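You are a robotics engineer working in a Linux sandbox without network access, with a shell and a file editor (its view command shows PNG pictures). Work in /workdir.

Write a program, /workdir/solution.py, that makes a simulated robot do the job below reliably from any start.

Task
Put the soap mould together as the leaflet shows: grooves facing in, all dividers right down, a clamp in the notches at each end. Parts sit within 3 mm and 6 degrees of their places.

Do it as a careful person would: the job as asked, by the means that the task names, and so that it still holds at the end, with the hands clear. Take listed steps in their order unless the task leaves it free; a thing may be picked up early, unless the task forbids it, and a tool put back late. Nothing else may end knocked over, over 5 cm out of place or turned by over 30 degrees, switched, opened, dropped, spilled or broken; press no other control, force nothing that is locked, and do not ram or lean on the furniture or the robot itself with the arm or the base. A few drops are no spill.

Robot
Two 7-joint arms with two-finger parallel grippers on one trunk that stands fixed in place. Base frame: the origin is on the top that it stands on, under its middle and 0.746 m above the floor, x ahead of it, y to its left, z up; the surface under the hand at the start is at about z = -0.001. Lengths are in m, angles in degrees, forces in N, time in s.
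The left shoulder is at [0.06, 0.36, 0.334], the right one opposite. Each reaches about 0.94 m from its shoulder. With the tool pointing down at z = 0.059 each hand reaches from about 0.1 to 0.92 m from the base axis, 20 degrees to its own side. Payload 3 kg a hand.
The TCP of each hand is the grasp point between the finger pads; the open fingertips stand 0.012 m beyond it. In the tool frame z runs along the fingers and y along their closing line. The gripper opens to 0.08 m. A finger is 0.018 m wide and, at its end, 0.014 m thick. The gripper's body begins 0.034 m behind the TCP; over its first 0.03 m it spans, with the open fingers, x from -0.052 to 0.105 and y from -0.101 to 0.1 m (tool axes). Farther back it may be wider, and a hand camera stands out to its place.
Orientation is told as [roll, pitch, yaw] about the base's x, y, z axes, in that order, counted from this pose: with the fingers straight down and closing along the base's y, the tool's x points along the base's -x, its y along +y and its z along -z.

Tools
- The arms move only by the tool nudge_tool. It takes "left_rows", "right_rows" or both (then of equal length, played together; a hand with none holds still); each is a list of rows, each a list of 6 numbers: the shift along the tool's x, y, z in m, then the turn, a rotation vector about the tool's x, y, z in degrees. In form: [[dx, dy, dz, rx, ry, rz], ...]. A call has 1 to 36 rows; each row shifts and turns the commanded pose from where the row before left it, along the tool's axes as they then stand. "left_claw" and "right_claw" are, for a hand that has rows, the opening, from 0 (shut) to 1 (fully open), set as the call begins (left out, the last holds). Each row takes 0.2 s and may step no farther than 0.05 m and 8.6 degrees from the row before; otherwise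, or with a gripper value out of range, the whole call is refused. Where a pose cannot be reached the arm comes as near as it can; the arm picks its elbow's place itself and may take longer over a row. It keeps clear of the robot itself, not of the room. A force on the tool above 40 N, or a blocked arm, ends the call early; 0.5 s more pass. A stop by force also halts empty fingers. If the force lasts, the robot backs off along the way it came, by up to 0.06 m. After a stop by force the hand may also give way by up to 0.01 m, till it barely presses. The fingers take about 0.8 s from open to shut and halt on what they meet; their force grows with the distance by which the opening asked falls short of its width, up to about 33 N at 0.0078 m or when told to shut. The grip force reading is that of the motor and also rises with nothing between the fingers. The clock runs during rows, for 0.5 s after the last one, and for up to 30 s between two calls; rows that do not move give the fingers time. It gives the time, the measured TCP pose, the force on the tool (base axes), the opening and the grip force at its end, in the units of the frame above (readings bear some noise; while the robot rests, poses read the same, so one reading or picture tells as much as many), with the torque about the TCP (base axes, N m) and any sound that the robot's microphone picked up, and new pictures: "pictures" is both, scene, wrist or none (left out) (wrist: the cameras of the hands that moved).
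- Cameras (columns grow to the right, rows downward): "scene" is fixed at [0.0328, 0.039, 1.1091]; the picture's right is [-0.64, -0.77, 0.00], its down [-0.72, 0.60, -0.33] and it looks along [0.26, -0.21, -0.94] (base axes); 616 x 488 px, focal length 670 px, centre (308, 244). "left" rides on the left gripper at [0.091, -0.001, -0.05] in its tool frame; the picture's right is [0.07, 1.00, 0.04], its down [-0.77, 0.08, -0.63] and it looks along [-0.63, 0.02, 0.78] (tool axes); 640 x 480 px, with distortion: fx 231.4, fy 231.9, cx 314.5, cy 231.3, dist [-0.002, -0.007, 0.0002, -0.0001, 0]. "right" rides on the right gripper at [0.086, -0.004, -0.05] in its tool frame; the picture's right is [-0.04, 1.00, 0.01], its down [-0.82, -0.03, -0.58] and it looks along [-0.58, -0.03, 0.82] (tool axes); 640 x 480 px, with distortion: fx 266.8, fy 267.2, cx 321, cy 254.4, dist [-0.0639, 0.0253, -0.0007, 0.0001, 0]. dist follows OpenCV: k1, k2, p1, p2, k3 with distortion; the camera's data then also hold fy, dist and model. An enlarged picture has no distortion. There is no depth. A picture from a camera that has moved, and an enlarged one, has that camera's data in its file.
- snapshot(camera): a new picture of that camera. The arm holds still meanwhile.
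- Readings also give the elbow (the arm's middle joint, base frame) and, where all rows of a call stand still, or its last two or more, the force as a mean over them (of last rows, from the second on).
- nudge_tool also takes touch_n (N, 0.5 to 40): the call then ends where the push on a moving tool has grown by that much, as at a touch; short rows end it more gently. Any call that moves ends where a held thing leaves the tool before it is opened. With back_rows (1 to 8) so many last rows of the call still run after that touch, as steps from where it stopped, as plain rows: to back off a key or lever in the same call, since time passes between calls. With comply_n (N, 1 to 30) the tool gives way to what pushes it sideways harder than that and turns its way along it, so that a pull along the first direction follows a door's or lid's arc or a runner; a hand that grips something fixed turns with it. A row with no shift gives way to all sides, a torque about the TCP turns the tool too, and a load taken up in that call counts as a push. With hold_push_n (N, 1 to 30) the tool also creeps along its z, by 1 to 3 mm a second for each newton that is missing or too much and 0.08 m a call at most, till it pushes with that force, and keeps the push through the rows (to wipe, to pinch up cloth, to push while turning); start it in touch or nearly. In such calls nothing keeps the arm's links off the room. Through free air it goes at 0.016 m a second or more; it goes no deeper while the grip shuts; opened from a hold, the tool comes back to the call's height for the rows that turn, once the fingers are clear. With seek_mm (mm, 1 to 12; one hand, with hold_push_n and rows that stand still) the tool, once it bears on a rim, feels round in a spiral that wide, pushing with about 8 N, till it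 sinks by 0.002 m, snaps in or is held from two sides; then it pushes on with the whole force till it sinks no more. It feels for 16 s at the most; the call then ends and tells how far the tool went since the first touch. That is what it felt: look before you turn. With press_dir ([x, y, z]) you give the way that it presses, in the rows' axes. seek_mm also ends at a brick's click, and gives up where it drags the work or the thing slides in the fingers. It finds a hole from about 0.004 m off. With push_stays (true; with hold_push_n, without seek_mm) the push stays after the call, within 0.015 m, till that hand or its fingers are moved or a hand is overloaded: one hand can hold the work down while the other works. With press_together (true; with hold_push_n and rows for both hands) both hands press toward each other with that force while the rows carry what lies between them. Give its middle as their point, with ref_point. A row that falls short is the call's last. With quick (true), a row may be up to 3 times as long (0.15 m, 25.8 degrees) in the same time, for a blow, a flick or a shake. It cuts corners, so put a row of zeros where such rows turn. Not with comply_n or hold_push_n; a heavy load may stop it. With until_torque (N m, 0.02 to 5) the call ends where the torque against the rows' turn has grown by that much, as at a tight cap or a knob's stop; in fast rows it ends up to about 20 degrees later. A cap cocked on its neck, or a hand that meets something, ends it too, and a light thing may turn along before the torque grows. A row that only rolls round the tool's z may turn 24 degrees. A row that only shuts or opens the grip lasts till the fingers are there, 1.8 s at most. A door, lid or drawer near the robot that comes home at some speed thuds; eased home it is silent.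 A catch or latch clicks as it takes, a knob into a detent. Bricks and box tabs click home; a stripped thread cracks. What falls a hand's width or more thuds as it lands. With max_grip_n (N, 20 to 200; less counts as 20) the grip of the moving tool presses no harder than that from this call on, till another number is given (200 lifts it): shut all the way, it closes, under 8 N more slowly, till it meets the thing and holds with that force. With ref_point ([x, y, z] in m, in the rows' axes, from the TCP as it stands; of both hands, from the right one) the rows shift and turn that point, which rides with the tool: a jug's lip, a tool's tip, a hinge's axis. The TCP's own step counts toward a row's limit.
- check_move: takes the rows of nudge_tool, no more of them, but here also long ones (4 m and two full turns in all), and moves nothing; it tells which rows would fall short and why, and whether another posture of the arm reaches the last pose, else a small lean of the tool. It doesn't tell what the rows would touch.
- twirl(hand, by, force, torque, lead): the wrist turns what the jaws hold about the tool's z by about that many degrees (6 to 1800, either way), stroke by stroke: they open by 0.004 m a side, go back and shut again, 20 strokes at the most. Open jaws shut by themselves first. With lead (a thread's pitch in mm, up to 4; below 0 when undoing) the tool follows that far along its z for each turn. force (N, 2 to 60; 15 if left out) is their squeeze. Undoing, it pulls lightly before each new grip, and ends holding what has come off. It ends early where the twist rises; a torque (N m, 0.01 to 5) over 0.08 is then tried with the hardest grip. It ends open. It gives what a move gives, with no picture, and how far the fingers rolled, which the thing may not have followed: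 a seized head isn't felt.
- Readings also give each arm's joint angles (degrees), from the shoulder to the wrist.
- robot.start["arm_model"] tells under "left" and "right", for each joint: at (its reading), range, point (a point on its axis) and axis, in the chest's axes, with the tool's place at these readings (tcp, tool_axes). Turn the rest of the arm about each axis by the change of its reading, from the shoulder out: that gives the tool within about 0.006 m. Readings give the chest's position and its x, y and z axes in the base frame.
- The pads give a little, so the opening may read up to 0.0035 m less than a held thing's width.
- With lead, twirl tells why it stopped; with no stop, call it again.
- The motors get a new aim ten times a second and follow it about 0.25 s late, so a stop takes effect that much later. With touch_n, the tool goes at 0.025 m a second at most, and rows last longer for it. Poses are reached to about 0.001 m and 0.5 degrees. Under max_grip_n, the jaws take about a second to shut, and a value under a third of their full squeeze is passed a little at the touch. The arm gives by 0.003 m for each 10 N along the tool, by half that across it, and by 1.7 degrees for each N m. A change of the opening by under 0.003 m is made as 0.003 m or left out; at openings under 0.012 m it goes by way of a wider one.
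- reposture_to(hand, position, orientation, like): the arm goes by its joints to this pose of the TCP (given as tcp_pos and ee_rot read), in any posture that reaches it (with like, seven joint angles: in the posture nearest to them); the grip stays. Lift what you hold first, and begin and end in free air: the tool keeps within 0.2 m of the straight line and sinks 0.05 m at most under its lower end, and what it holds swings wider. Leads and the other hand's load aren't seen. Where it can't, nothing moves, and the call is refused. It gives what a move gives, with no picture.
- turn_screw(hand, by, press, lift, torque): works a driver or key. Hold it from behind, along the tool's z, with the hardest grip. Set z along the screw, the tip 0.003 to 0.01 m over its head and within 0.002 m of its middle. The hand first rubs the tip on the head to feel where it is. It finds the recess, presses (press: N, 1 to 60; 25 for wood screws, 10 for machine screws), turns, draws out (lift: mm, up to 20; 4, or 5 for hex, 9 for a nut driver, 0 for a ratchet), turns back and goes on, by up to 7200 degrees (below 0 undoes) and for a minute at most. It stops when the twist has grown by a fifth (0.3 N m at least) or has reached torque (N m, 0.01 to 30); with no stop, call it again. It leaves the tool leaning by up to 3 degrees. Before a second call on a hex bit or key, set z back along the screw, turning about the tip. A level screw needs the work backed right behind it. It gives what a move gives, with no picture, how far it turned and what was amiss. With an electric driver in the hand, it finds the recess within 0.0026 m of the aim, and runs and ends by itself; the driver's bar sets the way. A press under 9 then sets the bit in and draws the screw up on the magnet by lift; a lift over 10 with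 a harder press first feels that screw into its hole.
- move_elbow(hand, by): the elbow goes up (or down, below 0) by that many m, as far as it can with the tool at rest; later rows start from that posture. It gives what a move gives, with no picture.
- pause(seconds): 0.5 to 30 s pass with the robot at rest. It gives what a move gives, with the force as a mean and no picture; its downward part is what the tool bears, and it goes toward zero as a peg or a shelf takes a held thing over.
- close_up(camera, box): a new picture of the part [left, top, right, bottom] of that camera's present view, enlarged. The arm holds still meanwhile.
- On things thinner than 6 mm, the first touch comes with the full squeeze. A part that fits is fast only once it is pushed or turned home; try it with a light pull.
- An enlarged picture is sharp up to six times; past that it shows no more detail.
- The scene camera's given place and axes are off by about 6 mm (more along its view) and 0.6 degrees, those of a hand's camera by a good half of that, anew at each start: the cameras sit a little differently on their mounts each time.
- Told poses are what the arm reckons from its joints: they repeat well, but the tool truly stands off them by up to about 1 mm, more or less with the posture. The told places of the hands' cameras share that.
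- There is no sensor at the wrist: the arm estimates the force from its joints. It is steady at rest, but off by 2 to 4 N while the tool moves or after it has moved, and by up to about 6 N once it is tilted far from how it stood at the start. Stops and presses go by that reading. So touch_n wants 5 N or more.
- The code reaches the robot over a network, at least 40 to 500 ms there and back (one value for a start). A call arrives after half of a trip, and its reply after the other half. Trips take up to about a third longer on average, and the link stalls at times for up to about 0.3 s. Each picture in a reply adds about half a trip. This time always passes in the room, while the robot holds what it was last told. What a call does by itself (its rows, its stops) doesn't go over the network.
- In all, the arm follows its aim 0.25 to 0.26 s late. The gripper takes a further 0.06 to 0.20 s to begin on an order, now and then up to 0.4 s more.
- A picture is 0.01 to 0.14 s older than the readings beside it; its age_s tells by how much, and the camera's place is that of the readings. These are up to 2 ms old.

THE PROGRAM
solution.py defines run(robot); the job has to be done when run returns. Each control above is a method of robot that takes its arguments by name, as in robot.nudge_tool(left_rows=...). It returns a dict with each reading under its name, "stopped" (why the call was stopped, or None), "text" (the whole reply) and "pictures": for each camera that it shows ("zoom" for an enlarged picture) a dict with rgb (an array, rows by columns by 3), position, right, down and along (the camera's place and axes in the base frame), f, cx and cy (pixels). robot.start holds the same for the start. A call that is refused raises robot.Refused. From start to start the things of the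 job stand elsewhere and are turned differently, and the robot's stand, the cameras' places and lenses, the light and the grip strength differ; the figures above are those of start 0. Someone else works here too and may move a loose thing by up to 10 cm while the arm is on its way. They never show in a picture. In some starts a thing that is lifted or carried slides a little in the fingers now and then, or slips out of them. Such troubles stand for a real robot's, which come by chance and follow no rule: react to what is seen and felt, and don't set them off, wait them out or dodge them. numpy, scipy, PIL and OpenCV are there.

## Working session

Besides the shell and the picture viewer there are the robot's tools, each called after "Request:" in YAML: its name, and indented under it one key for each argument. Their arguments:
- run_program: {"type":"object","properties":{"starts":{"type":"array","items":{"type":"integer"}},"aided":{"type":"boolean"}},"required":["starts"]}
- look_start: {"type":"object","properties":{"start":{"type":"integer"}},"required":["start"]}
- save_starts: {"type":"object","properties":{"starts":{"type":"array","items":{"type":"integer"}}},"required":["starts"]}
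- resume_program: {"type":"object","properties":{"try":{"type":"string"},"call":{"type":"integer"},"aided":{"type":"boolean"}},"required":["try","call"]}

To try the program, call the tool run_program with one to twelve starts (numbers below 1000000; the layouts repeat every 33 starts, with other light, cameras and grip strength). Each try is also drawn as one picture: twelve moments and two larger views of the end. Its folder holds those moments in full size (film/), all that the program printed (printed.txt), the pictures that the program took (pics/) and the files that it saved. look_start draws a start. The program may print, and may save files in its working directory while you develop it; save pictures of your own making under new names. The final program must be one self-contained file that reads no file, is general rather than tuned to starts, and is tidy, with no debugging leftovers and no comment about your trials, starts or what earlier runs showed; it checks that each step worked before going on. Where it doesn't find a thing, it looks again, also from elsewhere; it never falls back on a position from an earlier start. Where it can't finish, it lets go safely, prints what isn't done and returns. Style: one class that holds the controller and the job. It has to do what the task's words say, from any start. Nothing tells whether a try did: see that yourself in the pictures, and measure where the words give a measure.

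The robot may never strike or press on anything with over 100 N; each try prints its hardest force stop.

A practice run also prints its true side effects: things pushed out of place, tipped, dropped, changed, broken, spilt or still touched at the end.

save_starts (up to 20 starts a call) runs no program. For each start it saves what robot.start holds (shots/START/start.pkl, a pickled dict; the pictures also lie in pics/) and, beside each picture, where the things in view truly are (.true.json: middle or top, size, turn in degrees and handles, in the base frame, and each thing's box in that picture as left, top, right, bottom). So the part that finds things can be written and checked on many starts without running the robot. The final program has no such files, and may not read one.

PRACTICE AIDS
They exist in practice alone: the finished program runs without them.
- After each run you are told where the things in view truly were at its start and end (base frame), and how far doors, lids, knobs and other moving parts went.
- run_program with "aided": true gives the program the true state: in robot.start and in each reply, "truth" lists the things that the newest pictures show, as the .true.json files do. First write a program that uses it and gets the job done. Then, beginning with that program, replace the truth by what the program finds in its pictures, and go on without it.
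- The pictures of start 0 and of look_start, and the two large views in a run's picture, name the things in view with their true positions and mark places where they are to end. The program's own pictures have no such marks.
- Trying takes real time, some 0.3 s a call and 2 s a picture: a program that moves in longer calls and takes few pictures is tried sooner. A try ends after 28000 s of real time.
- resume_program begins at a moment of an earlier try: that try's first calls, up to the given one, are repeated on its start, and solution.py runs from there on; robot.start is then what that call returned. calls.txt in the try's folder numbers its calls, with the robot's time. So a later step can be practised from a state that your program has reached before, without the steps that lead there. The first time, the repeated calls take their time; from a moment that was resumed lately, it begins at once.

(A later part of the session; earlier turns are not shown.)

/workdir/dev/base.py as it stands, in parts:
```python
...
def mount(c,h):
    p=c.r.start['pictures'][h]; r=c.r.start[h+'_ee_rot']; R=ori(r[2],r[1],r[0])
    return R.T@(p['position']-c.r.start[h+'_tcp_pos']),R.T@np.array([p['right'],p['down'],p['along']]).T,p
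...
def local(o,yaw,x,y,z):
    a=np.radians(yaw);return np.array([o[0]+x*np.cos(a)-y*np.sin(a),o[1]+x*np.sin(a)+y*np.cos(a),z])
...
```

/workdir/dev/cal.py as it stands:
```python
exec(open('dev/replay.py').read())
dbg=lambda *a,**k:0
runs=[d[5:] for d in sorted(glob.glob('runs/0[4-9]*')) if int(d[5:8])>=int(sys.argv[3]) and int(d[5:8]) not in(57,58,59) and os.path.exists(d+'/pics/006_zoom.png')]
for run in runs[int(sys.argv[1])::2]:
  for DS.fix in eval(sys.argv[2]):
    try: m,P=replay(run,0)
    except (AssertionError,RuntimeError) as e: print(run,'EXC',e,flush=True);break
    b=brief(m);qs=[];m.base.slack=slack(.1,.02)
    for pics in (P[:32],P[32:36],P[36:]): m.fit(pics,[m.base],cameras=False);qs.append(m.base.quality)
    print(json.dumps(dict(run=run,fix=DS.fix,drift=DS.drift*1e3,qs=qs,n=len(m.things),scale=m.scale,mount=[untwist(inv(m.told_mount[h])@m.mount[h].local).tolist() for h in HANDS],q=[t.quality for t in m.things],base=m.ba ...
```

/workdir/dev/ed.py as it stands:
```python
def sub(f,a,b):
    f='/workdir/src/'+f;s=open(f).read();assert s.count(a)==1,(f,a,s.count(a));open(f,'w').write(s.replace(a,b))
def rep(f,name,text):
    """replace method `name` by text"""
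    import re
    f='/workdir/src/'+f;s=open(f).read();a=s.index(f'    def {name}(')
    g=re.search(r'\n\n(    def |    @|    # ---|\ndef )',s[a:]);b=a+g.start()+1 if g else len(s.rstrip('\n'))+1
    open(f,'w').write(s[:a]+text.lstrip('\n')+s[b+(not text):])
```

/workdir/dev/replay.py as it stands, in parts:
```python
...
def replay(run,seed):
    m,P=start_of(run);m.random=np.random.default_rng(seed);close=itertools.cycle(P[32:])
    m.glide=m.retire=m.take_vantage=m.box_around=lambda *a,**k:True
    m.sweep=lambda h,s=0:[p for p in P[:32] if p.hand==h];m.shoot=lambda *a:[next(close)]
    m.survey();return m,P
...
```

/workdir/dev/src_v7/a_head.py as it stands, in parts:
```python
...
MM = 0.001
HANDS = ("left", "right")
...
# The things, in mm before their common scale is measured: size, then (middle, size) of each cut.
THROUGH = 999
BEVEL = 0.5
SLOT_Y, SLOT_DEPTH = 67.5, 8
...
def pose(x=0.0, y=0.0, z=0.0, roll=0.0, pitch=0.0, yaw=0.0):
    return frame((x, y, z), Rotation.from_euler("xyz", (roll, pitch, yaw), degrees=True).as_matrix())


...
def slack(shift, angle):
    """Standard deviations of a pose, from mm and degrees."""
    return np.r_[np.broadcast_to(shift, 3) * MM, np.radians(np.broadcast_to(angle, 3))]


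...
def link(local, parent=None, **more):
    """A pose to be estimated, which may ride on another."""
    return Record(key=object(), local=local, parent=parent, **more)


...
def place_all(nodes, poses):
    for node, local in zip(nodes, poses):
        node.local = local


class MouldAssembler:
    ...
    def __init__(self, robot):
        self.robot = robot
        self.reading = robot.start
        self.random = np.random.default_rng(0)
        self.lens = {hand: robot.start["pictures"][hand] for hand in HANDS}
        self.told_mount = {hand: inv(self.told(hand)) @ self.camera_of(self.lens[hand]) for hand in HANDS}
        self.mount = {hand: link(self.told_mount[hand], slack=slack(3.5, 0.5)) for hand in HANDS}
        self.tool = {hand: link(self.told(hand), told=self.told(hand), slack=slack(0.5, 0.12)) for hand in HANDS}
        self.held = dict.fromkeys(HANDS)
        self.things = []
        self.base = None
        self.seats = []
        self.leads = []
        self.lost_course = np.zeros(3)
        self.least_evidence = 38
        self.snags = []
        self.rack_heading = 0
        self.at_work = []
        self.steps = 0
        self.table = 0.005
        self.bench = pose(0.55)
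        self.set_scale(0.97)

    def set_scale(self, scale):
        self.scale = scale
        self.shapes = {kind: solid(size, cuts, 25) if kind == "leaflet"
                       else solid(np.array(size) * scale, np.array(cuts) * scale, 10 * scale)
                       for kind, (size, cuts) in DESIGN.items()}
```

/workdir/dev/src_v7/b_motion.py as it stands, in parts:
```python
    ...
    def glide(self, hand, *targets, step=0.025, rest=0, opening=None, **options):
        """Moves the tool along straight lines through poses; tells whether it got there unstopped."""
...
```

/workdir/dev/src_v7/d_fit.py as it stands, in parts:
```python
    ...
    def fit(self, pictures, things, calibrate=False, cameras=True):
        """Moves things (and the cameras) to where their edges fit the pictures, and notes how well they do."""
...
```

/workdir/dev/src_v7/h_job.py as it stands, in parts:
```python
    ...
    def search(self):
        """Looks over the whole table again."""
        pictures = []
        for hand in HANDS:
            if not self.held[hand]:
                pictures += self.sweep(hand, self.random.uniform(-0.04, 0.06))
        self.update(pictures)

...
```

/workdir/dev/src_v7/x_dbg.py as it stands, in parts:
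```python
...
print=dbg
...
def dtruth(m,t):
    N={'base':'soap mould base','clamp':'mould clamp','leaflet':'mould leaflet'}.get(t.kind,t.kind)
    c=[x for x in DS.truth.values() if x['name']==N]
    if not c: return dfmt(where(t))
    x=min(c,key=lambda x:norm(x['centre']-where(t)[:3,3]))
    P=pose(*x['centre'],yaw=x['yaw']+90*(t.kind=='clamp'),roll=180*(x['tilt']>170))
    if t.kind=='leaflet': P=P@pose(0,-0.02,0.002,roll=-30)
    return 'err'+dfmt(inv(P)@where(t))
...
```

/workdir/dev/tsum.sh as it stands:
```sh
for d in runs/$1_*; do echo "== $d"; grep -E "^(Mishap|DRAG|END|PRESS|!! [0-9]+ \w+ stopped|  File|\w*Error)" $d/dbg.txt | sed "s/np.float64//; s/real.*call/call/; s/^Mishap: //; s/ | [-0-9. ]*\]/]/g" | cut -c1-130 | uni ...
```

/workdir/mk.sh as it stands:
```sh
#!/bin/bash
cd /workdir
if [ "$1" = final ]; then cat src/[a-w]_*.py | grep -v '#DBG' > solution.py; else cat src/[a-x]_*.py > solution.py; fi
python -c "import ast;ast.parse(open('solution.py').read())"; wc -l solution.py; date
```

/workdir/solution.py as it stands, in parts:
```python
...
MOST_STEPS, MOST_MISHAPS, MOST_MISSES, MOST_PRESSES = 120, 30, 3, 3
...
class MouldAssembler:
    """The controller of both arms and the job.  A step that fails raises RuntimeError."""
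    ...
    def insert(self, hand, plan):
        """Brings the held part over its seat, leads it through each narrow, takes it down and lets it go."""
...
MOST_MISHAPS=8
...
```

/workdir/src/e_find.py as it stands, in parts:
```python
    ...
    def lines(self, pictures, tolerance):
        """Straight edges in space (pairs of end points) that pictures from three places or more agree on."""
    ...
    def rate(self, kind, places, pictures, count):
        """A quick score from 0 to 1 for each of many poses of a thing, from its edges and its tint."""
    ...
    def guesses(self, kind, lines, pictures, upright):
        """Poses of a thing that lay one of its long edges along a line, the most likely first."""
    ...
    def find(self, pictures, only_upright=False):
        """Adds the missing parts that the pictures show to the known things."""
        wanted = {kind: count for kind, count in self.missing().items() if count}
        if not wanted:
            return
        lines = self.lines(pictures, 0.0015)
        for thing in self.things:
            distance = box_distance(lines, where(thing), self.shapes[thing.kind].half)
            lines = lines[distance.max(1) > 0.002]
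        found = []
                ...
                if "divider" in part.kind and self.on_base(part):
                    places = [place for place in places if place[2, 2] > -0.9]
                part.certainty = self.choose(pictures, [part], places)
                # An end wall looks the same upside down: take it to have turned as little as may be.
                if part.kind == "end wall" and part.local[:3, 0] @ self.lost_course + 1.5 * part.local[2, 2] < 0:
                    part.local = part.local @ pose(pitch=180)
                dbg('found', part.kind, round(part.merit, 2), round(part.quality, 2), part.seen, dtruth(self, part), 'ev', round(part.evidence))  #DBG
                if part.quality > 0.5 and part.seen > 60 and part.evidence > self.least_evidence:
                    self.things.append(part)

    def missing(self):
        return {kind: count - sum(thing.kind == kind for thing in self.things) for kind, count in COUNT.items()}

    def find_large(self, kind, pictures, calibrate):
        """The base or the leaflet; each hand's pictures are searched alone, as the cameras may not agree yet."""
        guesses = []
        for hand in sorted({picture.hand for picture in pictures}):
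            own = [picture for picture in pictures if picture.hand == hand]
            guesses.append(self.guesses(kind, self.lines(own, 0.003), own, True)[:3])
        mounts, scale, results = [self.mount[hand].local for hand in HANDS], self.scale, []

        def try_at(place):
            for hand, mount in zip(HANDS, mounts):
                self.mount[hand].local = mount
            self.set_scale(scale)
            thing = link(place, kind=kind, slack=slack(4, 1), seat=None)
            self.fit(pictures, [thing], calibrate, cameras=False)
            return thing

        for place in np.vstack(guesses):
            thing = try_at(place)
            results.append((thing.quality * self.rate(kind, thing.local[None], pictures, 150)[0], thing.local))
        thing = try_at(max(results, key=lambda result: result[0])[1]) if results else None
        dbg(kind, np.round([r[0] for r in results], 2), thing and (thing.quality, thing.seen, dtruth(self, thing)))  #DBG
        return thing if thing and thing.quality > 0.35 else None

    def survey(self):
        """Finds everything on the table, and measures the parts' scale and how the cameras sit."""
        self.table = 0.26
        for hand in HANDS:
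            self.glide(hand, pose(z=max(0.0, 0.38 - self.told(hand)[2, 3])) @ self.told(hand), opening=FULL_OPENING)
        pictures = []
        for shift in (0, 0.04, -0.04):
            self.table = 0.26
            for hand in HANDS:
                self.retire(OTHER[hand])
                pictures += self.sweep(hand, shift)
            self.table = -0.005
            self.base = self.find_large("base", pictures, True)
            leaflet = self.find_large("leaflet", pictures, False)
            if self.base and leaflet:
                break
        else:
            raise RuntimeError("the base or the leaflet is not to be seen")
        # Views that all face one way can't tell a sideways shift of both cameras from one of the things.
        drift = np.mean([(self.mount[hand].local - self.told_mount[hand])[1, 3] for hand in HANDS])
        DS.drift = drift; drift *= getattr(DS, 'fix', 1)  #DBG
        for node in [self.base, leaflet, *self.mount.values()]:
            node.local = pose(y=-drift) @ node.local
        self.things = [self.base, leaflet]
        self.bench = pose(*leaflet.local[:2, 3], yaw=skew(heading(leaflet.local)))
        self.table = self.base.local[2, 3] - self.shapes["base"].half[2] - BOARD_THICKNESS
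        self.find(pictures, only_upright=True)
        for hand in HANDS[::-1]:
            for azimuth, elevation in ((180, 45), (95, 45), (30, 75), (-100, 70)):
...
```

```bash
cd /workdir && export OPENBLAS_NUM_THREADS=1 && cat > /tmp/e.py <<'E'
exec(open('dev/ed.py').read())
rep('e_find.py','find_large','''    def calibration(self):
        return [self.mount[hand].local for hand in HANDS], self.scale

    def set_calibration(self, mounts, scale):
        place_all(self.mount.values(), mounts)
        self.set_scale(scale)

    def find_large(self, kind, pictures, calibrate):
        """The base or the leaflet; each hand's pictures are searched alone, as the cameras may not agree yet."""
        before = self.calibration()
        results = [(0, None, before)]
        for hand in sorted({picture.hand for picture in pictures}):
            own = [picture for picture in pictures if picture.hand == hand]
            for place in self.guesses(kind, self.lines(own, 0.003), own, True)[:3]:
                thing = link(place, kind=kind, slack=slack(4, 1), seat=None)
                for _ in range(2):
                    self.fit(pictures, [thing], calibrate, cameras=False)
                if thing.quality > 0.35:
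                    merit = thing.quality * self.rate(kind, thing.local[None], pictures, 150)[0]
                    results.append((merit, thing, self.calibration()))
                self.set_calibration(*before)
        _, thing, calibration = max(results, key=lambda result: result[0])
        self.set_calibration(*calibration)
        dbg(kind, np.round([r[0] for r in results], 2), thing and (thing.quality, thing.seen, dtruth(self, thing)))  #DBG
        if kind == 'base': DS.q0 = thing and thing.quality  #DBG
        return thing
''')
sub('e_find.py','''        self.table = 0.26
        for hand in HANDS:
            self.glide(hand, pose(z=max''','''        self.set_calibration(self.told_mount.values(), USUAL_SCALE)
        self.table = 0.26
        for hand in HANDS:
            self.glide(hand, pose(z=max''')
sub('e_find.py',"drift *= getattr(DS, 'fix', 1)","drift += getattr(DS, 'fix', 0) * MM")
sub('a_head.py','self.set_scale(0.97)','self.set_scale(USUAL_SCALE)')
sub('a_head.py','THROUGH = 999\n','USUAL_SCALE = 0.96\nTHROUGH = 999\n')
E
python /tmp/e.py; sed -i "s/and os.path.exists(d+'\/pics\/006_zoom.png')\]/and len(glob.glob(d+'\/pics\/0[0-5]?_zoom.png'))>24]/; s/drift=DS.drift\*1e3,/drift=DS.drift*1e3,q0=DS.q0,q1=q1,/; s/b=brief(m);/q1=m.base.quality;/" dev/cal.py
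(python dev/cal.py 0 0,6 40 > /tmp/c0 2>&1 & python dev/cal.py 1 0,-6 40 > /tmp/c1 2>&1; wait); wc -l /tmp/c0 /tmp/c1
```

```text
  9 /tmp/c0
  9 /tmp/c1
 18 total
```

```bash
cd /workdir && cut -c1-200 /tmp/c0; ls runs/040*/pics -d; ls runs/040_*/pics | head -12 | tr '\n' ' '
```

```text
Traceback (most recent call last):
  File "/workdir/dev/cal.py", line 6, in <module>
    try: m,P=replay(run,0)
             ~~~~~~^^^^^^^
  File "<string>", line 30, in replay
  File "<string>", line 1047, in survey
  File "<string>", line 1025, in find_large
  File "<string>", line 912, in rate
AttributeError: 'types.SimpleNamespace' object has no attribute 'edginess'
runs/040_start1002/pics
runs/040_start1003/pics
runs/040_start1004/pics
runs/040_start1005/pics
runs/040_start1006/pics
runs/040_start1007/pics
runs/040_start1002/pics: 000_left.json 000_left.png 000_right.json 000_right.png 000_scene.json 000_scene.png 006_zoom.json 006_zoom.png 007_zoom.json 007_zoom.png 010_zoom.json 
```

```bash
cd /workdir && export OPENBLAS_NUM_THREADS=1 && cat > /tmp/e.py <<'E'
exec(open('dev/ed.py').read())
rep('e_find.py','find_large','''    def find_large(self, kind, pictures, calibrate):
        """The base or the leaflet; each hand's pictures are searched alone, as the cameras may not agree yet."""
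        guesses = []
        for hand in sorted({picture.hand for picture in pictures}):
            own = [picture for picture in pictures if picture.hand == hand]
            guesses += list(self.guesses(kind, self.lines(own, 0.003), own, True)[:3])
        before = self.calibration()
        results = [(0, None, before)]
        for place in guesses:
            thing = link(place, kind=kind, slack=slack(4, 1), seat=None)
            for _ in range(2):
                self.fit(pictures, [thing], calibrate, cameras=False)
            if thing.quality > 0.35:
                merit = thing.quality * self.rate(kind, thing.local[None], pictures, 150)[0]
                results.append((merit, thing, self.calibration()))
            self.set_calibration(*before)
        _, thing, calibration = max(results, key=lambda result: result[0])
        self.set_calibration(*calibration)
        dbg(kind, np.round([r[0] for r in results], 2), thing and (thing.quality, thing.seen, dtruth(self, thing)))  #DBG
        if kind == 'base': DS.q0 = thing and thing.quality  #DBG
        return thing
''')
E
python /tmp/e.py
(python dev/cal.py 0 0,6 40 > /tmp/c0 2>&1 & python dev/cal.py 1 0,-6 40 > /tmp/c1 2>&1; wait); wc -l /tmp/c0 /tmp/c1
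```

```text
Still running in the background as job /tmp/bash_jobs.1000/4e161def1847 (pid 15573).
```

```bash
cd /workdir; for i in $(seq 56); do [ -f /tmp/bash_jobs.1000/4e161def1847/rc ] && break; sleep 10; done; wc -l /tmp/c0 /tmp/c1; tail -qn1 /tmp/c0 /tmp/c1 | cut -c1-60
```

```text
    70 /tmp/c0
    70 /tmp/c1
   140 total
{"run": "062_start1997", "fix": 6, "drift": 2.15942645299309
{"run": "063_start1992", "fix": -6, "drift": 3.5019869891579
```

```bash
cd /workdir && cat > /tmp/s.py <<'E'
import json,sys,numpy as np
np.set_printoptions(precision=2,suppress=True,linewidth=200)
R={}
for l in sorted(l for f in sys.argv[1:] for l in open(f)):
    if l[0]!='{': print(l.strip()[:100]);continue
    r=json.loads(l);r['M']=np.array(r['mount'])[:,:3].ravel()*1e3;R[r['run'],r['fix']!=0]=r
for f in (False,True):
    L=[r for (k,g),r in R.items() if g==f];pc=lambda v:np.percentile(v,[0,5,50,95,100])
    print('injected' if f else 'plain',len(L),'n<12:',[(r['run'],r['n']) for r in L if r['n']<12])
    print(' q0',pc([r['q0'] for r in L]),'q1-q0',pc([r['q1']-r['q0'] for r in L]),'\n close',pc([min(r['qs'][1:]) for r in L]),'scale',pc([r['scale'] for r in L]),'drift',pc([r['drift'] for r in L]))
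for (k,g),r in R.items():
    if g:
        d=abs(r['M']-R[k,False]['M']).max()
        if d>.7: print(k,r['fix'],round(d,1),np.array(r['qs']),round(r['q1']-r['q0'],2),R[k,False]['M'][[0,3]])
E
python /tmp/s.py /tmp/c0 /tmp/c1
```

```text
plain 70 n<12: [('046_start141', 10)]
 q0 [0.65 0.67 0.74 0.78 0.81] q1-q0 [0.   0.01 0.03 0.06 0.07] 
 close [0.68 0.68 0.76 0.8  0.83] scale [0.92 0.93 0.97 0.99 0.99] drift [-13.34  -8.68  -1.65   3.46   7.67]
injected 70 n<12: [('046_start141', 10)]
 q0 [0.65 0.67 0.74 0.78 0.81] q1-q0 [-0.2  -0.07  0.02  0.05  0.06] 
 close [0.37 0.42 0.74 0.8  0.83] scale [0.92 0.92 0.97 0.99 0.99] drift [-13.34  -8.68  -1.65   3.46   7.67]
040_start1006 6 9.3 [0.75 0.48 0.57] -0.05 [1.88 0.51]
041_start1010 6 7.1 [0.77 0.49 0.42] -0.04 [0.46 2.44]
043_start1022 6 6.5 [0.81 0.47 0.49] -0.07 [3.18 1.63]
046_start131 6 2.3 [0.66 0.77 0.74] 0.0 [3.39 0.12]
046_start134 -6 0.8 [0.77 0.79 0.69] 0.05 [-1.58 -2.12]
046_start150 6 4.4 [0.6  0.54 0.37] -0.2 [0.37 5.6 ]
051_start190 6 0.9 [0.76 0.8  0.76] 0.03 [-1.24  2.5 ]
054_start221 6 0.8 [0.73 0.64 0.77] 0.05 [2.69 2.27]
055_start1982 -6 0.9 [0.77 0.71 0.8 ] 0.04 [-0.23  2.23]
056_start1986 -6 6.6 [0.75 0.38 0.46] -0.11 [-1.94 -4.71]
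060_start1986 -6 7.7 [0.75 0.45 0.46] -0.09 [-1.9  -4.73]
060_start301 6 6.4 [0.76 0.51 0.38] -0.08 [2.34 3.06]
062_start1997 6 7.5 [0.78 0.47 0.43] -0.06 [3.77 1.47]
```

```bash
cd /workdir && export OPENBLAS_NUM_THREADS=1 && cat > /tmp/e.py <<'E'
exec(open('dev/ed.py').read())
sub('e_find.py','''        self.set_calibration(self.told_mount.values(), USUAL_SCALE)
        self.table = 0.26
''','''        self.set_calibration(self.told_mount.values(), USUAL_SCALE)
        self.things, self.table = [], 0.26
''')
sub('e_find.py','''        for _ in range(2):
            self.fit(pictures, [thing for thing in self.things if thing is not leaflet], calibrate=True)
''','''        first_quality = self.base.quality
        for _ in range(2):
            self.fit(pictures, [thing for thing in self.things if thing is not leaflet], calibrate=True)
        first_quality += DS.__dict__.pop('spoil', 0)  #DBG
        if self.base.quality < first_quality - 0.03:
            raise RuntimeError("the views of the base don't agree")
''')
E
python /tmp/e.py; cat > /tmp/a.py <<'E'
exec(open('dev/replay.py').read())
m,P=replay('046_start141',0);print(m.missing())
E
python /tmp/a.py | grep -v choose | cut -c1-130 | tail -22; grep -c . runs/046_start141/dbg.txt; grep -m14 "^   [a-z]" runs/046_start141/dbg.txt | cut -c1-60 | tail -12; grep "^Mishap\|^END" runs/046_start141/dbg.txt | cut -c1-80 | head -5
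```

```text
found clamp 0.31 0.32 426.0 [236.1 -478.2 23.8 | 21.4 126.4 108.9] ev -3
found clamp 0.31 0.31 251.0 [154.1 -568.6 26.9 | -81.7 156.1 1.5] ev 34
scale 0.9896773750095808 [ 0.2  0.8 -0.5  5.5 -0.3  0.7] [ 2.5  0.2  3.3  1.9 -2.4 -1.4]
found clamp 0.49 0.49 270.5 [164.5 -553.1 11.3 | 4.1 2.4 -124.5] ev 76
found clamp 0.49 0.49 270.5 [164.5 -553.1 11.3 | 4.1 2.4 -124.5] ev 76
found clamp 0.46 0.46 412.5 [230.5 -481.4 16.2 | 0.4 5.1 161.5] ev 91
found clamp 0.46 0.46 412.5 [230.5 -481.4 16.1 | 0.4 5.2 161.5] ev 91
found clamp 0.4 0.34 258.0 [157.2 -563.8 26.4 | -82.3 156.7 4.1] ev 42
found clamp 0.33 0.34 257.0 [156.8 -564.4 26.3 | -82.2 156.6 3.9] ev 42
found clamp 0.3 0.3 328.5 [159.0 -547.1 26.3 | -61.3 122.3 -63.8] ev 28
found clamp 0.3 0.31 461.5 [232.2 -475.1 21.9 | -12.3 -79.0 142.2] ev 22
   base 0.68 [277.9 -93.0 12.8 | 0.0 0.1 142.7]
   leaflet 0.8 [518.4 -149.8 125.0 | -22.1 26.0 -97.0]
   cross divider 0.76 [238.4 -364.9 28.8 | -4.2 0.3 -9.5]
   end wall 0.76 [244.5 -328.5 23.6 | -0.0 0.5 170.5]
   cross divider 0.77 [232.6 -400.0 28.7 | -4.1 0.3 -9.5]
   long wall 0.71 [361.5 189.1 27.5 | 0.1 0.1 80.5]
   long wall 0.7 [312.5 197.3 27.5 | -0.2 0.2 -99.5]
   end wall 0.67 [251.0 -289.5 23.6 | -0.5 -0.0 -9.5]
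   long divider 0.67 [415.4 169.9 28.5 | -2.8 3.2 -99.5]
   cross divider 0.75 [226.6 -435.2 28.6 | -4.2 0.4 -9.5]
{'long wall': 0, 'end wall': 0, 'long divider': 0, 'cross divider': 0, 'clamp': 2}
293
   long wall 0.71 err[0.2 -0.4 -0.5 | 0.1 0.0 0.5]
   cross divider 0.76 err[0.4 0.3 -0.3 | -4.2 -0.1 0.5]
   end wall 0.76 err[-0.4 -0.7 -0.4 | 0.3 0.0 0.5]
   long wall 0.7 err[-0.3 -0.5 -0.5 | -0.2 -0.0 0.5]
   long divider 0.67 err[-0.0 0.4 -0.5 | -3.8 -0.1 0.4]
   cross divider 0.77 err[0.6 0.1 -0.4 | -4.1 -0.0 0.5]
   end wall 0.67 err[-0.0 0.5 -0.5 | -0.5 -0.1 0.5]
   cross divider 0.75 err[-0.3 -0.2 -0.5 | -4.2 -0.0 0.5]
   m 6 71 69 inhand [-0.6 -0.2 0.4 | 0.4 -0.1 0.0] miss [-0.
   m 7 69 76 inhand [0.0 0.0 -0.1 | -0.1 -0.1 -0.1] miss [0.
   m 8 65 74 inhand [0.3 -0.1 0.1 | -0.3 -0.9 -0.0] miss [-0
   m 9 66 78 inhand [0.1 -0.1 -0.1 | -0.2 -0.1 0.0] miss [-0
Mishap: TOPPLED long wall
Mishap: TOPPLED end wall
Mishap: TOPPLED cross divider
END real 1672 cpu 136 call 753 OK [1.1 0.7]
```

```bash
cd /workdir && export OPENBLAS_NUM_THREADS=1 && cat > /tmp/e.py <<'E'
exec(open('dev/ed.py').read())
sub('e_find.py','''                    self.things.append(part)
''','''                    self.things.append(part)
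                else:
                    self.leads.insert(0, part.local[:3, 3])
''')
sub('e_find.py','"""Adds the missing parts that the pictures show to the known things."""','"""Adds the missing parts that the pictures show to the known things; doubtful ones become leads."""')
sub('h_job.py','''        """Looks over the whole table again."""
        pictures = []
''','''        """Looks over the whole table again."""
        pictures, self.leads = [], []
''')
E
python /tmp/e.py; ./mk.sh final && python dev/arity.py && ./mk.sh && cat >> solution.py <<'E'
DS.save=False;MOST_MISHAPS=15;DS.spoil=.2
_survey=MouldAssembler.survey;_search=MouldAssembler.search;_advance=MouldAssembler.advance;DS.hid=False
def advance(m,kind):
    if kind=='clamp' and not DS.hid:
        DS.hid=True;m.things=[t for t in m.things if t.kind!='clamp']
    _advance(m,kind)
def search(m):
    e=m.least_evidence;m.least_evidence=1e4;_search(m);m.least_evidence=e;print('LEADS',np.round(m.leads[-3:],3).tolist())
MouldAssembler.advance=advance;MouldAssembler.search=search
E
```

```text
1785 solution.py
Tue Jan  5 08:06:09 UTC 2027
undefined set()
long [] leftovers []
1886 solution.py
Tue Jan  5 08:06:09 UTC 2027
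```

Request:
run_program:
  starts: [141,1992,1996]
  aided: true

```text
start 141: the program ran to its end; ended at 961 s after 725 calls; force stops 0; side effects: none; picture: runs/064_start141/film.png
truly, at the start (base frame, m): soap mould base middle [0.278, -0.093, 0.013], turned -37.0 degrees; long wall middle [0.361, 0.189, 0.028], turned 80.0 degrees; end wall middle [0.251, -0.29, 0.024], turned -10.0 degrees; mould clamp middle [0.231, -0.481, 0.017], turned -109.0 degrees; long wall middle [0.313, 0.197, 0.028], turned -100.0 degrees; end wall middle [0.244, -0.329, 0.024], turned 170.0 degrees; mould clamp middle [0.165, -0.554, 0.012], turned -35.0 degrees; long divider middle [0.415, 0.17, 0.029], turned -100.0 degrees; cross divider middle [0.238, -0.365, 0.029], turned -10.0 degrees; cross divider middle [0.232, -0.4, 0.029], turned -10.0 degrees; cross divider middle [0.227, -0.435, 0.029], turned -10.0 degrees; mould leaflet middle [0.539, -0.152, 0.125], turned -100.0 degrees; carboy pump middle [0.906, -0.264, 0.254], slid to -0.0 (shut 0.0, open 0.03); mould parts board middle [0.311, -0.114, 0.004], turned -100.0 degrees
truly, at the end (base frame, m): soap mould base middle [0.278, -0.093, 0.013], turned -37.0 degrees; long wall middle [0.238, -0.147, 0.04], turned -37.0 degrees; end wall middle [0.356, -0.152, 0.044], turned 53.0 degrees; mould clamp middle [0.185, -0.023, 0.057], turned -37.0 degrees; long wall middle [0.319, -0.04, 0.04], turned 143.0 degrees; end wall middle [0.202, -0.035, 0.044], turned -127.0 degrees; mould clamp middle [0.371, -0.164, 0.057], turned 142.0 degrees; long divider middle [0.279, -0.094, 0.049], turned -37.0 degrees; cross divider middle [0.279, -0.094, 0.049], turned 53.0 degrees; cross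 divider middle [0.242, -0.065, 0.049], turned 53.0 degrees; cross divider middle [0.316, -0.122, 0.049], turned 53.0 degrees; lantern button middle [0.711, -0.721, 0.156], slid to -0.0 (shut 0.0, open 0.005); rechargeable lantern middle [0.763, -0.733, 0.222], turned -102.0 degrees
truly, parts that move: carboy pump slides from 0 (shut) to 30 (open) mm: -0 at the start, -0 to -0 on the way, -0 at the end; lantern button slides from 0 (shut) to 5 (open) mm: -0 at the start, -0 to -0 on the way, -0 at the end

start 1992: the program ran to its end; ended at 1082 s after 813 calls; force stops 0; side effects: none; picture: runs/064_start1992/film.png
truly, at the start (base frame, m): soap mould base middle [0.301, 0.094, 0.013], turned -91.0 degrees; long wall middle [0.336, 0.378, 0.027], turned 96.0 degrees; end wall middle [0.287, -0.078, 0.023], turned -1.0 degrees; mould clamp middle [0.308, -0.252, 0.016], turned 97.0 degrees; long wall middle [0.28, 0.382, 0.027], turned -91.0 degrees; end wall middle [0.286, -0.115, 0.023], turned -2.0 degrees; mould clamp middle [0.239, -0.345, 0.006], turned -131.0 degrees; long divider middle [0.376, 0.371, 0.028], turned -91.0 degrees; cross divider middle [0.286, -0.15, 0.028], turned -1.0 degrees; cross divider middle [0.301, -0.177, 0.027], turned -4.0 degrees; cross divider middle [0.284, -0.217, 0.028], turned -1.0 degrees; mould leaflet middle [0.551, 0.087, 0.126], turned -91.0 degrees; carboy pump middle [0.952, 0.014, 0.255], slid to -0.0 (shut 0.0, open 0.03)
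truly, at the end (base frame, m): soap mould base middle [0.301, 0.099, 0.013], turned -91.0 degrees; long wall middle [0.238, 0.101, 0.038], turned -91.0 degrees; end wall middle [0.299, 0.009, 0.042], turned -1.0 degrees; mould clamp middle [0.297, -0.01, 0.054], turned -91.0 degrees; long wall middle [0.363, 0.098, 0.038], turned 89.0 degrees; end wall middle [0.303, 0.19, 0.042], turned 179.0 degrees; mould clamp middle [0.304, 0.21, 0.054], turned 89.0 degrees; long divider middle [0.301, 0.1, 0.046], turned -91.0 degrees; cross divider middle [0.301, 0.099, 0.046], turned 179.0 degrees; cross divider middle [0.302, 0.144, 0.046], turned 179.0 degrees; cross divider middle [0.3, 0.056, 0.046], turned 179.0 degrees
truly, parts that move: carboy pump slides from 0 (shut) to 30 (open) mm: -0 at the start, -0 to -0 on the way, -0 at the end; emergency lamp crank turns from 0 (shut) to 360 (open) degrees: 0 at the start, 0 to 0 on the way, 0 at the end

start 1996: the program ran to its end; ended at 1006 s after 751 calls; force stops 0; side effects: none; picture: runs/064_start1996/film.png
truly, at the start (base frame, m): soap mould base middle [0.292, -0.034, 0.015], turned -171.0 degrees; long wall middle [0.27, 0.291, 0.031], turned 98.0 degrees; end wall middle [0.312, -0.2, 0.027], turned 8.0 degrees; mould clamp middle [0.352, -0.387, 0.02], turned 92.0 degrees; long wall middle [0.221, 0.284, 0.031], turned -82.0 degrees; end wall middle [0.318, -0.239, 0.027], turned -172.0 degrees; mould clamp middle [0.355, -0.495, 0.015], turned -115.0 degrees; long divider middle [0.328, 0.29, 0.032], turned -82.0 degrees; cross divider middle [0.323, -0.276, 0.032], turned 8.0 degrees; cross divider middle [0.328, -0.311, 0.032], turned 8.0 degrees; cross divider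 middle [0.334, -0.346, 0.032], turned 8.0 degrees; mould leaflet middle [0.544, 0.02, 0.128], turned -82.0 degrees; mould parts board middle [0.315, -0.013, 0.007], turned -82.0 degrees; carboy pump middle [0.925, 0.031, 0.257], slid to -0.0 (shut 0.0, open 0.03)
truly, at the end (base frame, m): soap mould base middle [0.292, -0.034, 0.015], turned -171.0 degrees; long wall middle [0.281, 0.032, 0.042], turned -171.0 degrees; end wall middle [0.197, -0.05, 0.045], turned -81.0 degrees; mould clamp middle [0.408, -0.015, 0.06], turned 9.0 degrees; long wall middle [0.303, -0.1, 0.042], turned 9.0 degrees; end wall middle [0.387, -0.018, 0.047], turned 99.0 degrees; mould clamp middle [0.176, -0.053, 0.058], turned 10.0 degrees; long divider middle [0.292, -0.034, 0.051], turned -171.0 degrees; cross divider middle [0.338, -0.026, 0.051], turned 99.0 degrees; cross divider middle [0.246, -0.042, 0.05], turned 99.0 degrees; cross divider middle [0.292, -0.034, 0.051], turned 99.0 degrees
truly, parts that move: carboy pump slides from 0 (shut) to 30 (open) mm: -0 at the start, -0 to -0 on the way, -0 at the end
```

```bash
cd /workdir && bash dev/tsum.sh 064; grep -h LEADS runs/064_*/dbg.txt | cut -c1-100; grep -A30 "FETCH clamp" runs/064_start1996/dbg.txt | grep "^DOWN\|^SEAT\|^IN" | cut -c1-80
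```

```text
== runs/064_start141
the views of the base don't agree;no clamp is to be found;END call 725 OK [1.6 0.7];
== runs/064_start1992
the views of the base don't agree;the cross divider is not where it was;no clamp is to be found;!! 661 nudge_tool stopped in row 5 (right hand): the held thing left the tool; the commanded pose is now the measured one | ['stop;the clamp has slipped out of the fingers;END call 813 OK [1.7 0.2];
== runs/064_start1996
the views of the base don't agree;!! 323 nudge_tool stopped in row 5 (right hand): the held thing left the tool; the commanded pose is now the measured one | ['stop;the long divider has slipped out of the fingers;no clamp is to be found;END call 751 OK [1. 1.];
LEADS [[0.164, -0.554, 0.01], [0.23, -0.482, 0.016], [0.231, -0.481, 0.016]]
LEADS [[0.308, -0.247, 0.017], [0.239, -0.345, 0.006], [0.239, -0.345, 0.006]]
LEADS [[0.351, -0.387, 0.019], [0.355, -0.496, 0.014], [0.355, -0.496, 0.014]]
IN   0 0 [[-0.6, -0.8, -2.9], [-0.6, 0.1, -3.3]] ([133.8, 0.7, -0.6], [0.7, 0.1,
IN   1 0 [[0.6, -0.1, -2.5], [0.6, 0.5, -2.7]] ([133.8, 0.8, -0.7], [0.6, 0.1, 7
SEAT True [[0.9, 0.1, 0.2], [0.9, 0.8, -0.7]]
IN   0 0 [[0.6, 0.5, -3.5], [0.6, 0.2, -3.8]] ([133.9, 2.1, -0.7], [1.1, 0.3, 7.
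IN   1 0 [[0.2, -0.3, -3.4], [0.2, -0.9, -2.8]] ([133.5, 1.9, -0.6], [1.1, -0.0,
SEAT True [[0.8, -1.4, -0.2], [0.8, -0.9, -0.9]]
```

```bash
cd /workdir && ./mk.sh final && python dev/arity.py && rm -rf dev/src_v8 && cp -r src dev/src_v8 && cp solution.py dev/solution_v8.py && grep -n "dbg\|DS\.\|truth\|open(\|pickle" solution.py; md5sum solution.py; head -2 dev/v6_ends.txt; cat dev/chk.py
```

```text
1785 solution.py
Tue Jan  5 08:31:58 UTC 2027
undefined set()
long [] leftovers []
364ce9dda5477bc2a658c50dbee8f930  solution.py
1980 300 -83 19 0 300 -17 45 180 205 -82 48 -90 184 -82 61 179 299 -148 45 0 395 -83 50 90 415 -83 63 180 300 -82 54 0 254 -82 54 -90 346 -83 54 89 299 -83 54 89
1981 315 138 19 -99 377 129 44 81 302 49 47 -9 331 247 59 -98 253 148 44 -99 328 228 47 171 298 31 59 81 315 138 52 -98 315 138 52 -9 308 95 52 171 322 182 52 -9
"""stdin: start; then x y z yaw (mm, deg) of base, lw, ew, clamp, lw, ew, clamp, ld, cd, cd, cd"""
import sys,numpy as np
K='lw ew c lw ew c ld cd cd cd'.split()
S={'lw':[(0,-67.5,27,0),(0,67.5,27,180)],'ew':[(-97.5,0,31,-90),(97.5,0,31,90)],'c':[(-118,0,44,0),(118,0,44,0)],'ld':[(0,0,36,0)],'cd':[(x,0,36,90) for x in(-47.5,0,47.5)]}
for l in sys.stdin:
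    n,*v=l.split();v=np.array(v,float).reshape(11,4);a=np.radians(v[0,3]);R=np.array([[np.cos(a),-np.sin(a),0],[np.sin(a),np.cos(a),0],[0,0,1]])
    P=(v[1:,:3]-v[0,:3])@R;G=np.array([min(S[k],key=lambda s:np.linalg.norm(p-.96*np.array(s[:3]))) for k,p in zip(K,P)])
    s=(P*G[:,:3]).sum()/(G[:,:3]**2).sum();per=np.array([360 if 'w' in k else 180 for k in K]);A=abs((v[1:,3]-v[0,3]-G[:,3]+per/2)%per-per/2)
    print(n,'seats',len({(k,*g) for k,g in zip(K,G)}),'worst mm %.1f deg %.0f'%(np.linalg.norm(P-s*G[:,:3],axis=1).max(),A.max()))
```

Request:
run_program:
  starts: [1998,1999,2000,2001,2002,2003]

```text
start 1998: the program ran to its end; ended at 1135 s after 737 calls; force stops 0; side effects: none; picture: runs/065_start1998/film.png
truly, at the start (base frame, m): soap mould base middle [0.262, -0.075, 0.014], turned -91.0 degrees; long wall middle [0.278, 0.239, 0.028], turned 89.0 degrees; end wall middle [0.241, -0.241, 0.024], turned 0.0 degrees; mould clamp middle [0.259, -0.43, 0.018], turned 101.0 degrees; long wall middle [0.229, 0.239, 0.028], turned -91.0 degrees; end wall middle [0.24, -0.28, 0.024], turned 179.0 degrees; mould clamp middle [0.236, -0.537, 0.012], turned -151.0 degrees; long divider middle [0.333, 0.228, 0.029], turned -91.0 degrees; cross divider middle [0.24, -0.316, 0.029], turned -1.0 degrees; cross divider middle [0.239, -0.351, 0.029], turned -1.0 degrees; cross divider middle [0.239, -0.386, 0.029], turned -1.0 degrees; mould leaflet middle [0.505, -0.066, 0.126], turned -91.0 degrees; carboy pump middle [0.892, -0.113, 0.255], slid to -0.0 (shut 0.0, open 0.03); mould parts board middle [0.273, -0.062, 0.005], turned -91.0 degrees; drinking water carboy middle [0.85, -0.1, -0.037], turned -107.0 degrees
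truly, at the end (base frame, m): soap mould base middle [0.262, -0.075, 0.014], turned -91.0 degrees; long wall middle [0.196, -0.073, 0.04], turned -91.0 degrees; end wall middle [0.265, 0.02, 0.044], turned 179.0 degrees; mould clamp middle [0.259, -0.189, 0.057], turned 88.0 degrees; long wall middle [0.327, -0.077, 0.04], turned 89.0 degrees; end wall middle [0.26, -0.17, 0.044], turned -1.0 degrees; mould clamp middle [0.265, 0.039, 0.057], turned 88.0 degrees; long divider middle [0.262, -0.075, 0.049], turned -91.0 degrees; cross divider middle [0.263, -0.029, 0.049], turned -2.0 degrees; cross divider middle [0.261, -0.12, 0.049], turned -2.0 degrees; cross divider middle [0.262, -0.075, 0.049], turned -2.0 degrees
truly, parts that move: carboy pump slides from 0 (shut) to 30 (open) mm: -0 at the start, -0 to -0 on the way, -0 at the end
Mishap: the end wall has slipped out of the fingers
Mishap: the long divider has slipped out of the fingers
Mishap: the clamp has slipped out of the fingers
The mould is put together.

start 1999: the program ran to its end; ended at 694 s after 544 calls; force stops 0; side effects: none; picture: runs/065_start1999/film.png
truly, at the start (base frame, m): soap mould base middle [0.286, -0.046, 0.013], turned 176.0 degrees; long wall middle [0.295, 0.312, 0.029], turned 95.0 degrees; end wall middle [0.306, -0.177, 0.025], turned 5.0 degrees; mould clamp middle [0.299, -0.376, 0.013], turned 95.0 degrees; long wall middle [0.246, 0.308, 0.029], turned -85.0 degrees; end wall middle [0.309, -0.217, 0.025], turned -175.0 degrees; mould clamp middle [0.312, -0.475, 0.013], turned -168.0 degrees; long divider middle [0.352, 0.307, 0.03], turned -85.0 degrees; cross divider middle [0.312, -0.253, 0.03], turned 5.0 degrees; cross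 divider middle [0.324, -0.282, 0.03], turned 5.0 degrees; cross divider middle [0.318, -0.324, 0.03], turned 5.0 degrees; mould leaflet middle [0.551, 0.026, 0.126], turned -85.0 degrees; mould parts board middle [0.32, 0.007, 0.005], turned -85.0 degrees; carboy pump middle [0.936, 0.007, 0.255], slid to -0.0 (shut 0.0, open 0.03)
truly, at the end (base frame, m): soap mould base middle [0.286, -0.046, 0.013], turned 176.0 degrees; long wall middle [0.29, 0.02, 0.04], turned 176.0 degrees; end wall middle [0.381, -0.053, 0.044], turned 86.0 degrees; mould clamp middle [0.168, -0.038, 0.055], turned -4.0 degrees; long wall middle [0.28, -0.113, 0.039], turned -4.0 degrees; end wall middle [0.189, -0.04, 0.042], turned -94.0 degrees; mould clamp middle [0.401, -0.054, 0.057], turned 176.0 degrees; long divider middle [0.285, -0.046, 0.048], turned 176.0 degrees; cross divider middle [0.332, -0.05, 0.049], turned 86.0 degrees; cross divider middle [0.285, -0.047, 0.048], turned 86.0 degrees; cross divider middle [0.238, -0.043, 0.048], turned 86.0 degrees
truly, parts that move: carboy pump slides from 0 (shut) to 30 (open) mm: -0 at the start, -0 to -0 on the way, -0 at the end
The mould is put together.

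start 2000: the program ran to its end; ended at 611 s after 537 calls; force stops 0; side effects: none; picture: runs/065_start2000/film.png
truly, at the start (base frame, m): soap mould base middle [0.3, -0.026, 0.015], turned -75.0 degrees; long wall middle [0.276, 0.277, 0.03], turned 100.0 degrees; end wall middle [0.329, -0.208, 0.026], turned 10.0 degrees; mould clamp middle [0.319, -0.433, 0.014], turned -107.0 degrees; long wall middle [0.228, 0.268, 0.03], turned -80.0 degrees; end wall middle [0.336, -0.247, 0.026], turned -170.0 degrees; mould clamp middle [0.382, -0.519, 0.009], turned 82.0 degrees; long divider middle [0.34, 0.278, 0.031], turned -81.0 degrees; cross divider middle [0.342, -0.283, 0.031], turned 10.0 degrees; cross divider middle [0.348, -0.318, 0.031], turned 10.0 degrees; cross divider middle [0.354, -0.353, 0.031], turned 10.0 degrees; mould leaflet middle [0.556, 0.015, 0.127], turned -80.0 degrees; mould parts board middle [0.328, -0.024, 0.006], turned -80.0 degrees; carboy pump middle [0.946, 0.039, 0.257], slid to -0.0 (shut 0.0, open 0.03)
truly, at the end (base frame, m): soap mould base middle [0.3, -0.026, 0.015], turned -75.0 degrees; long wall middle [0.364, -0.009, 0.042], turned 105.0 degrees; end wall middle [0.325, -0.119, 0.046], turned 15.0 degrees; mould clamp middle [0.269, 0.085, 0.059], turned -75.0 degrees; long wall middle [0.236, -0.044, 0.042], turned -75.0 degrees; end wall middle [0.275, 0.066, 0.046], turned -165.0 degrees; mould clamp middle [0.33, -0.138, 0.059], turned 105.0 degrees; long divider middle [0.3, -0.026, 0.051], turned 105.0 degrees; cross divider middle [0.3, -0.027, 0.051], turned 15.0 degrees; cross divider middle [0.312, -0.071, 0.051], turned -165.0 degrees; cross divider middle [0.288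, 0.018, 0.051], turned -165.0 degrees
truly, parts that move: carboy pump slides from 0 (shut) to 30 (open) mm: -0 at the start, -0 to -0 on the way, -0 at the end
The mould is put together.

start 2001: the program ran to its end; ended at 662 s after 553 calls; force stops 0; side effects: none; picture: runs/065_start2001/film.png
truly, at the start (base frame, m): soap mould base middle [0.317, 0.108, 0.011], turned -94.0 degrees; long wall middle [0.348, 0.405, 0.026], turned 87.0 degrees; end wall middle [0.291, -0.078, 0.022], turned -3.0 degrees; mould clamp middle [0.287, -0.273, 0.015], turned 89.0 degrees; long wall middle [0.299, 0.408, 0.026], turned -93.0 degrees; end wall middle [0.288, -0.118, 0.022], turned 177.0 degrees; mould clamp middle [0.281, -0.363, 0.01], turned -176.0 degrees; long divider middle [0.403, 0.392, 0.027], turned -93.0 degrees; cross divider middle [0.286, -0.154, 0.027], turned -3.0 degrees; cross divider middle [0.284, -0.189, 0.027], turned -3.0 degrees; cross divider middle [0.282, -0.225, 0.027], turned -3.0 degrees; mould leaflet middle [0.562, 0.088, 0.123], turned -93.0 degrees; lantern button middle [0.792, -0.51, 0.156], slid to -0.0 (shut 0.0, open 0.005); rechargeable lantern middle [0.839, -0.54, 0.225], turned -122.0 degrees; mould parts board middle [0.331, 0.101, 0.002], turned -93.0 degrees; carboy pump middle [0.954, -0.002, 0.252], slid to -0.0 (shut 0.0, open 0.03)
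truly, at the end (base frame, m): soap mould base middle [0.317, 0.108, 0.011], turned -94.0 degrees; long wall middle [0.383, 0.104, 0.037], turned 86.0 degrees; end wall middle [0.31, 0.013, 0.041], turned -4.0 degrees; mould clamp middle [0.309, -0.008, 0.054], turned -94.0 degrees; long wall middle [0.251, 0.113, 0.037], turned -94.0 degrees; end wall middle [0.324, 0.204, 0.041], turned 176.0 degrees; mould clamp middle [0.325, 0.224, 0.054], turned 86.0 degrees; long divider middle [0.317, 0.109, 0.046], turned -94.0 degrees; cross divider middle [0.317, 0.108, 0.046], turned 176.0 degrees; cross divider middle [0.314, 0.062, 0.046], turned -4.0 degrees; cross divider middle [0.321, 0.155, 0.046], turned -4.0 degrees
truly, parts that move: lantern button slides from 0 (shut) to 5 (open) mm: -0 at the start, -0 to -0 on the way, -0 at the end; carboy pump slides from 0 (shut) to 30 (open) mm: -0 at the start, -0 to -0 on the way, -0 at the end; emergency lamp crank turns from 0 (shut) to 360 (open) degrees: 0 at the start, 0 to 0 on the way, 0 at the end
The mould is put together.

start 2002: the program ran to its end; ended at 1015 s after 762 calls; force stops 0; side effects: none; picture: runs/065_start2002/film.png
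truly, at the start (base frame, m): soap mould base middle [0.273, 0.054, 0.011], turned 4.0 degrees; long wall middle [0.345, 0.322, 0.027], turned -102.0 degrees; end wall middle [0.275, -0.142, 0.023], turned -4.0 degrees; mould clamp middle [0.264, -0.348, 0.016], turned 102.0 degrees; long wall middle [0.289, 0.335, 0.027], turned -94.0 degrees; end wall middle [0.272, -0.181, 0.023], turned 176.0 degrees; mould clamp middle [0.28, -0.404, 0.011], turned 105.0 degrees; long divider middle [0.388, 0.318, 0.028], turned -94.0 degrees; cross divider middle [0.269, -0.217, 0.028], turned -4.0 degrees; cross divider middle [0.267, -0.251, 0.028], turned -4.0 degrees; cross divider middle [0.264, -0.286, 0.028], turned -4.0 degrees; mould leaflet middle [0.553, -0.013, 0.125], turned -94.0 degrees; carboy pump middle [0.938, -0.082, 0.254], slid to -0.0 (shut 0.0, open 0.03); mould parts board middle [0.316, 0.033, 0.003], turned -94.0 degrees; lantern button middle [0.869, -0.656, 0.155], slid to -0.0 (shut 0.0, open 0.005); rechargeable lantern middle [0.9, -0.615, 0.217], turned -37.0 degrees
truly, at the end (base frame, m): soap mould base middle [0.277, 0.066, 0.011], turned 4.0 degrees; long wall middle [0.281, 0.001, 0.037], turned 4.0 degrees; end wall middle [0.37, 0.072, 0.042], turned 94.0 degrees; mould clamp middle [0.389, 0.075, 0.055], turned -176.0 degrees; long wall middle [0.271, 0.131, 0.037], turned -176.0 degrees; end wall middle [0.183, 0.059, 0.04], turned -86.0 degrees; mould clamp middle [0.162, 0.057, 0.052], turned -176.0 degrees; long divider middle [0.276, 0.066, 0.046], turned -176.0 degrees; cross divider middle [0.321, 0.069, 0.046], turned 94.0 degrees; cross divider middle [0.276, 0.065, 0.046], turned 94.0 degrees; cross divider middle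 [0.23, 0.062, 0.045], turned -86.0 degrees
truly, parts that move: carboy pump slides from 0 (shut) to 30 (open) mm: -0 at the start, -0 to -0 on the way, -0 at the end; lantern button slides from 0 (shut) to 5 (open) mm: -0 at the start, -0 to -0 on the way, -0 at the end; emergency lamp crank turns from 0 (shut) to 360 (open) degrees: 0 at the start, 0 to 0 on the way, 0 at the end
Mishap: the long divider has slipped out of the fingers
Mishap: the right hand doesn't get to the clamp
Mishap: the right hand doesn't get to the clamp
The mould is put together.

start 2003: the program ran to its end; ended at 708 s after 546 calls; force stops 0; side effects: none; picture: runs/065_start2003/film.png
truly, at the start (base frame, m): soap mould base middle [0.283, -0.068, 0.014], turned -92.0 degrees; long wall middle [0.289, 0.236, 0.028], turned 97.0 degrees; end wall middle [0.316, -0.232, 0.024], turned 7.0 degrees; mould clamp middle [0.358, -0.436, 0.018], turned -111.0 degrees; long wall middle [0.242, 0.231, 0.028], turned -83.0 degrees; end wall middle [0.321, -0.269, 0.024], turned -173.0 degrees; mould clamp middle [0.281, -0.484, 0.013], turned 100.0 degrees; long divider middle [0.343, 0.233, 0.029], turned -83.0 degrees; cross divider middle [0.325, -0.304, 0.029], turned 7.0 degrees; cross divider middle [0.329, -0.338, 0.029], turned 7.0 degrees; cross divider middle [0.333, -0.372, 0.029], turned 7.0 degrees; mould leaflet middle [0.553, -0.027, 0.127], turned -83.0 degrees; mould parts board middle [0.323, -0.055, 0.005], turned -83.0 degrees; carboy pump middle [0.938, -0.03, 0.256], slid to -0.0 (shut 0.0, open 0.03)
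truly, at the end (base frame, m): soap mould base middle [0.283, -0.068, 0.014], turned -92.0 degrees; long wall middle [0.347, -0.07, 0.04], turned 88.0 degrees; end wall middle [0.281, -0.16, 0.043], turned -2.0 degrees; mould clamp middle [0.287, 0.044, 0.056], turned -92.0 degrees; long wall middle [0.22, -0.066, 0.04], turned -92.0 degrees; end wall middle [0.287, 0.024, 0.043], turned 178.0 degrees; mould clamp middle [0.279, -0.179, 0.056], turned 89.0 degrees; long divider middle [0.283, -0.068, 0.048], turned -92.0 degrees; cross divider middle [0.284, -0.068, 0.048], turned 178.0 degrees; cross divider middle [0.282, -0.113, 0.048], turned 178.0 degrees; cross divider middle [0.285, -0.023, 0.048], turned -2.0 degrees
truly, parts that move: carboy pump slides from 0 (shut) to 30 (open) mm: -0 at the start, -0 to -0 on the way, -0 at the end
The mould is put together.
```

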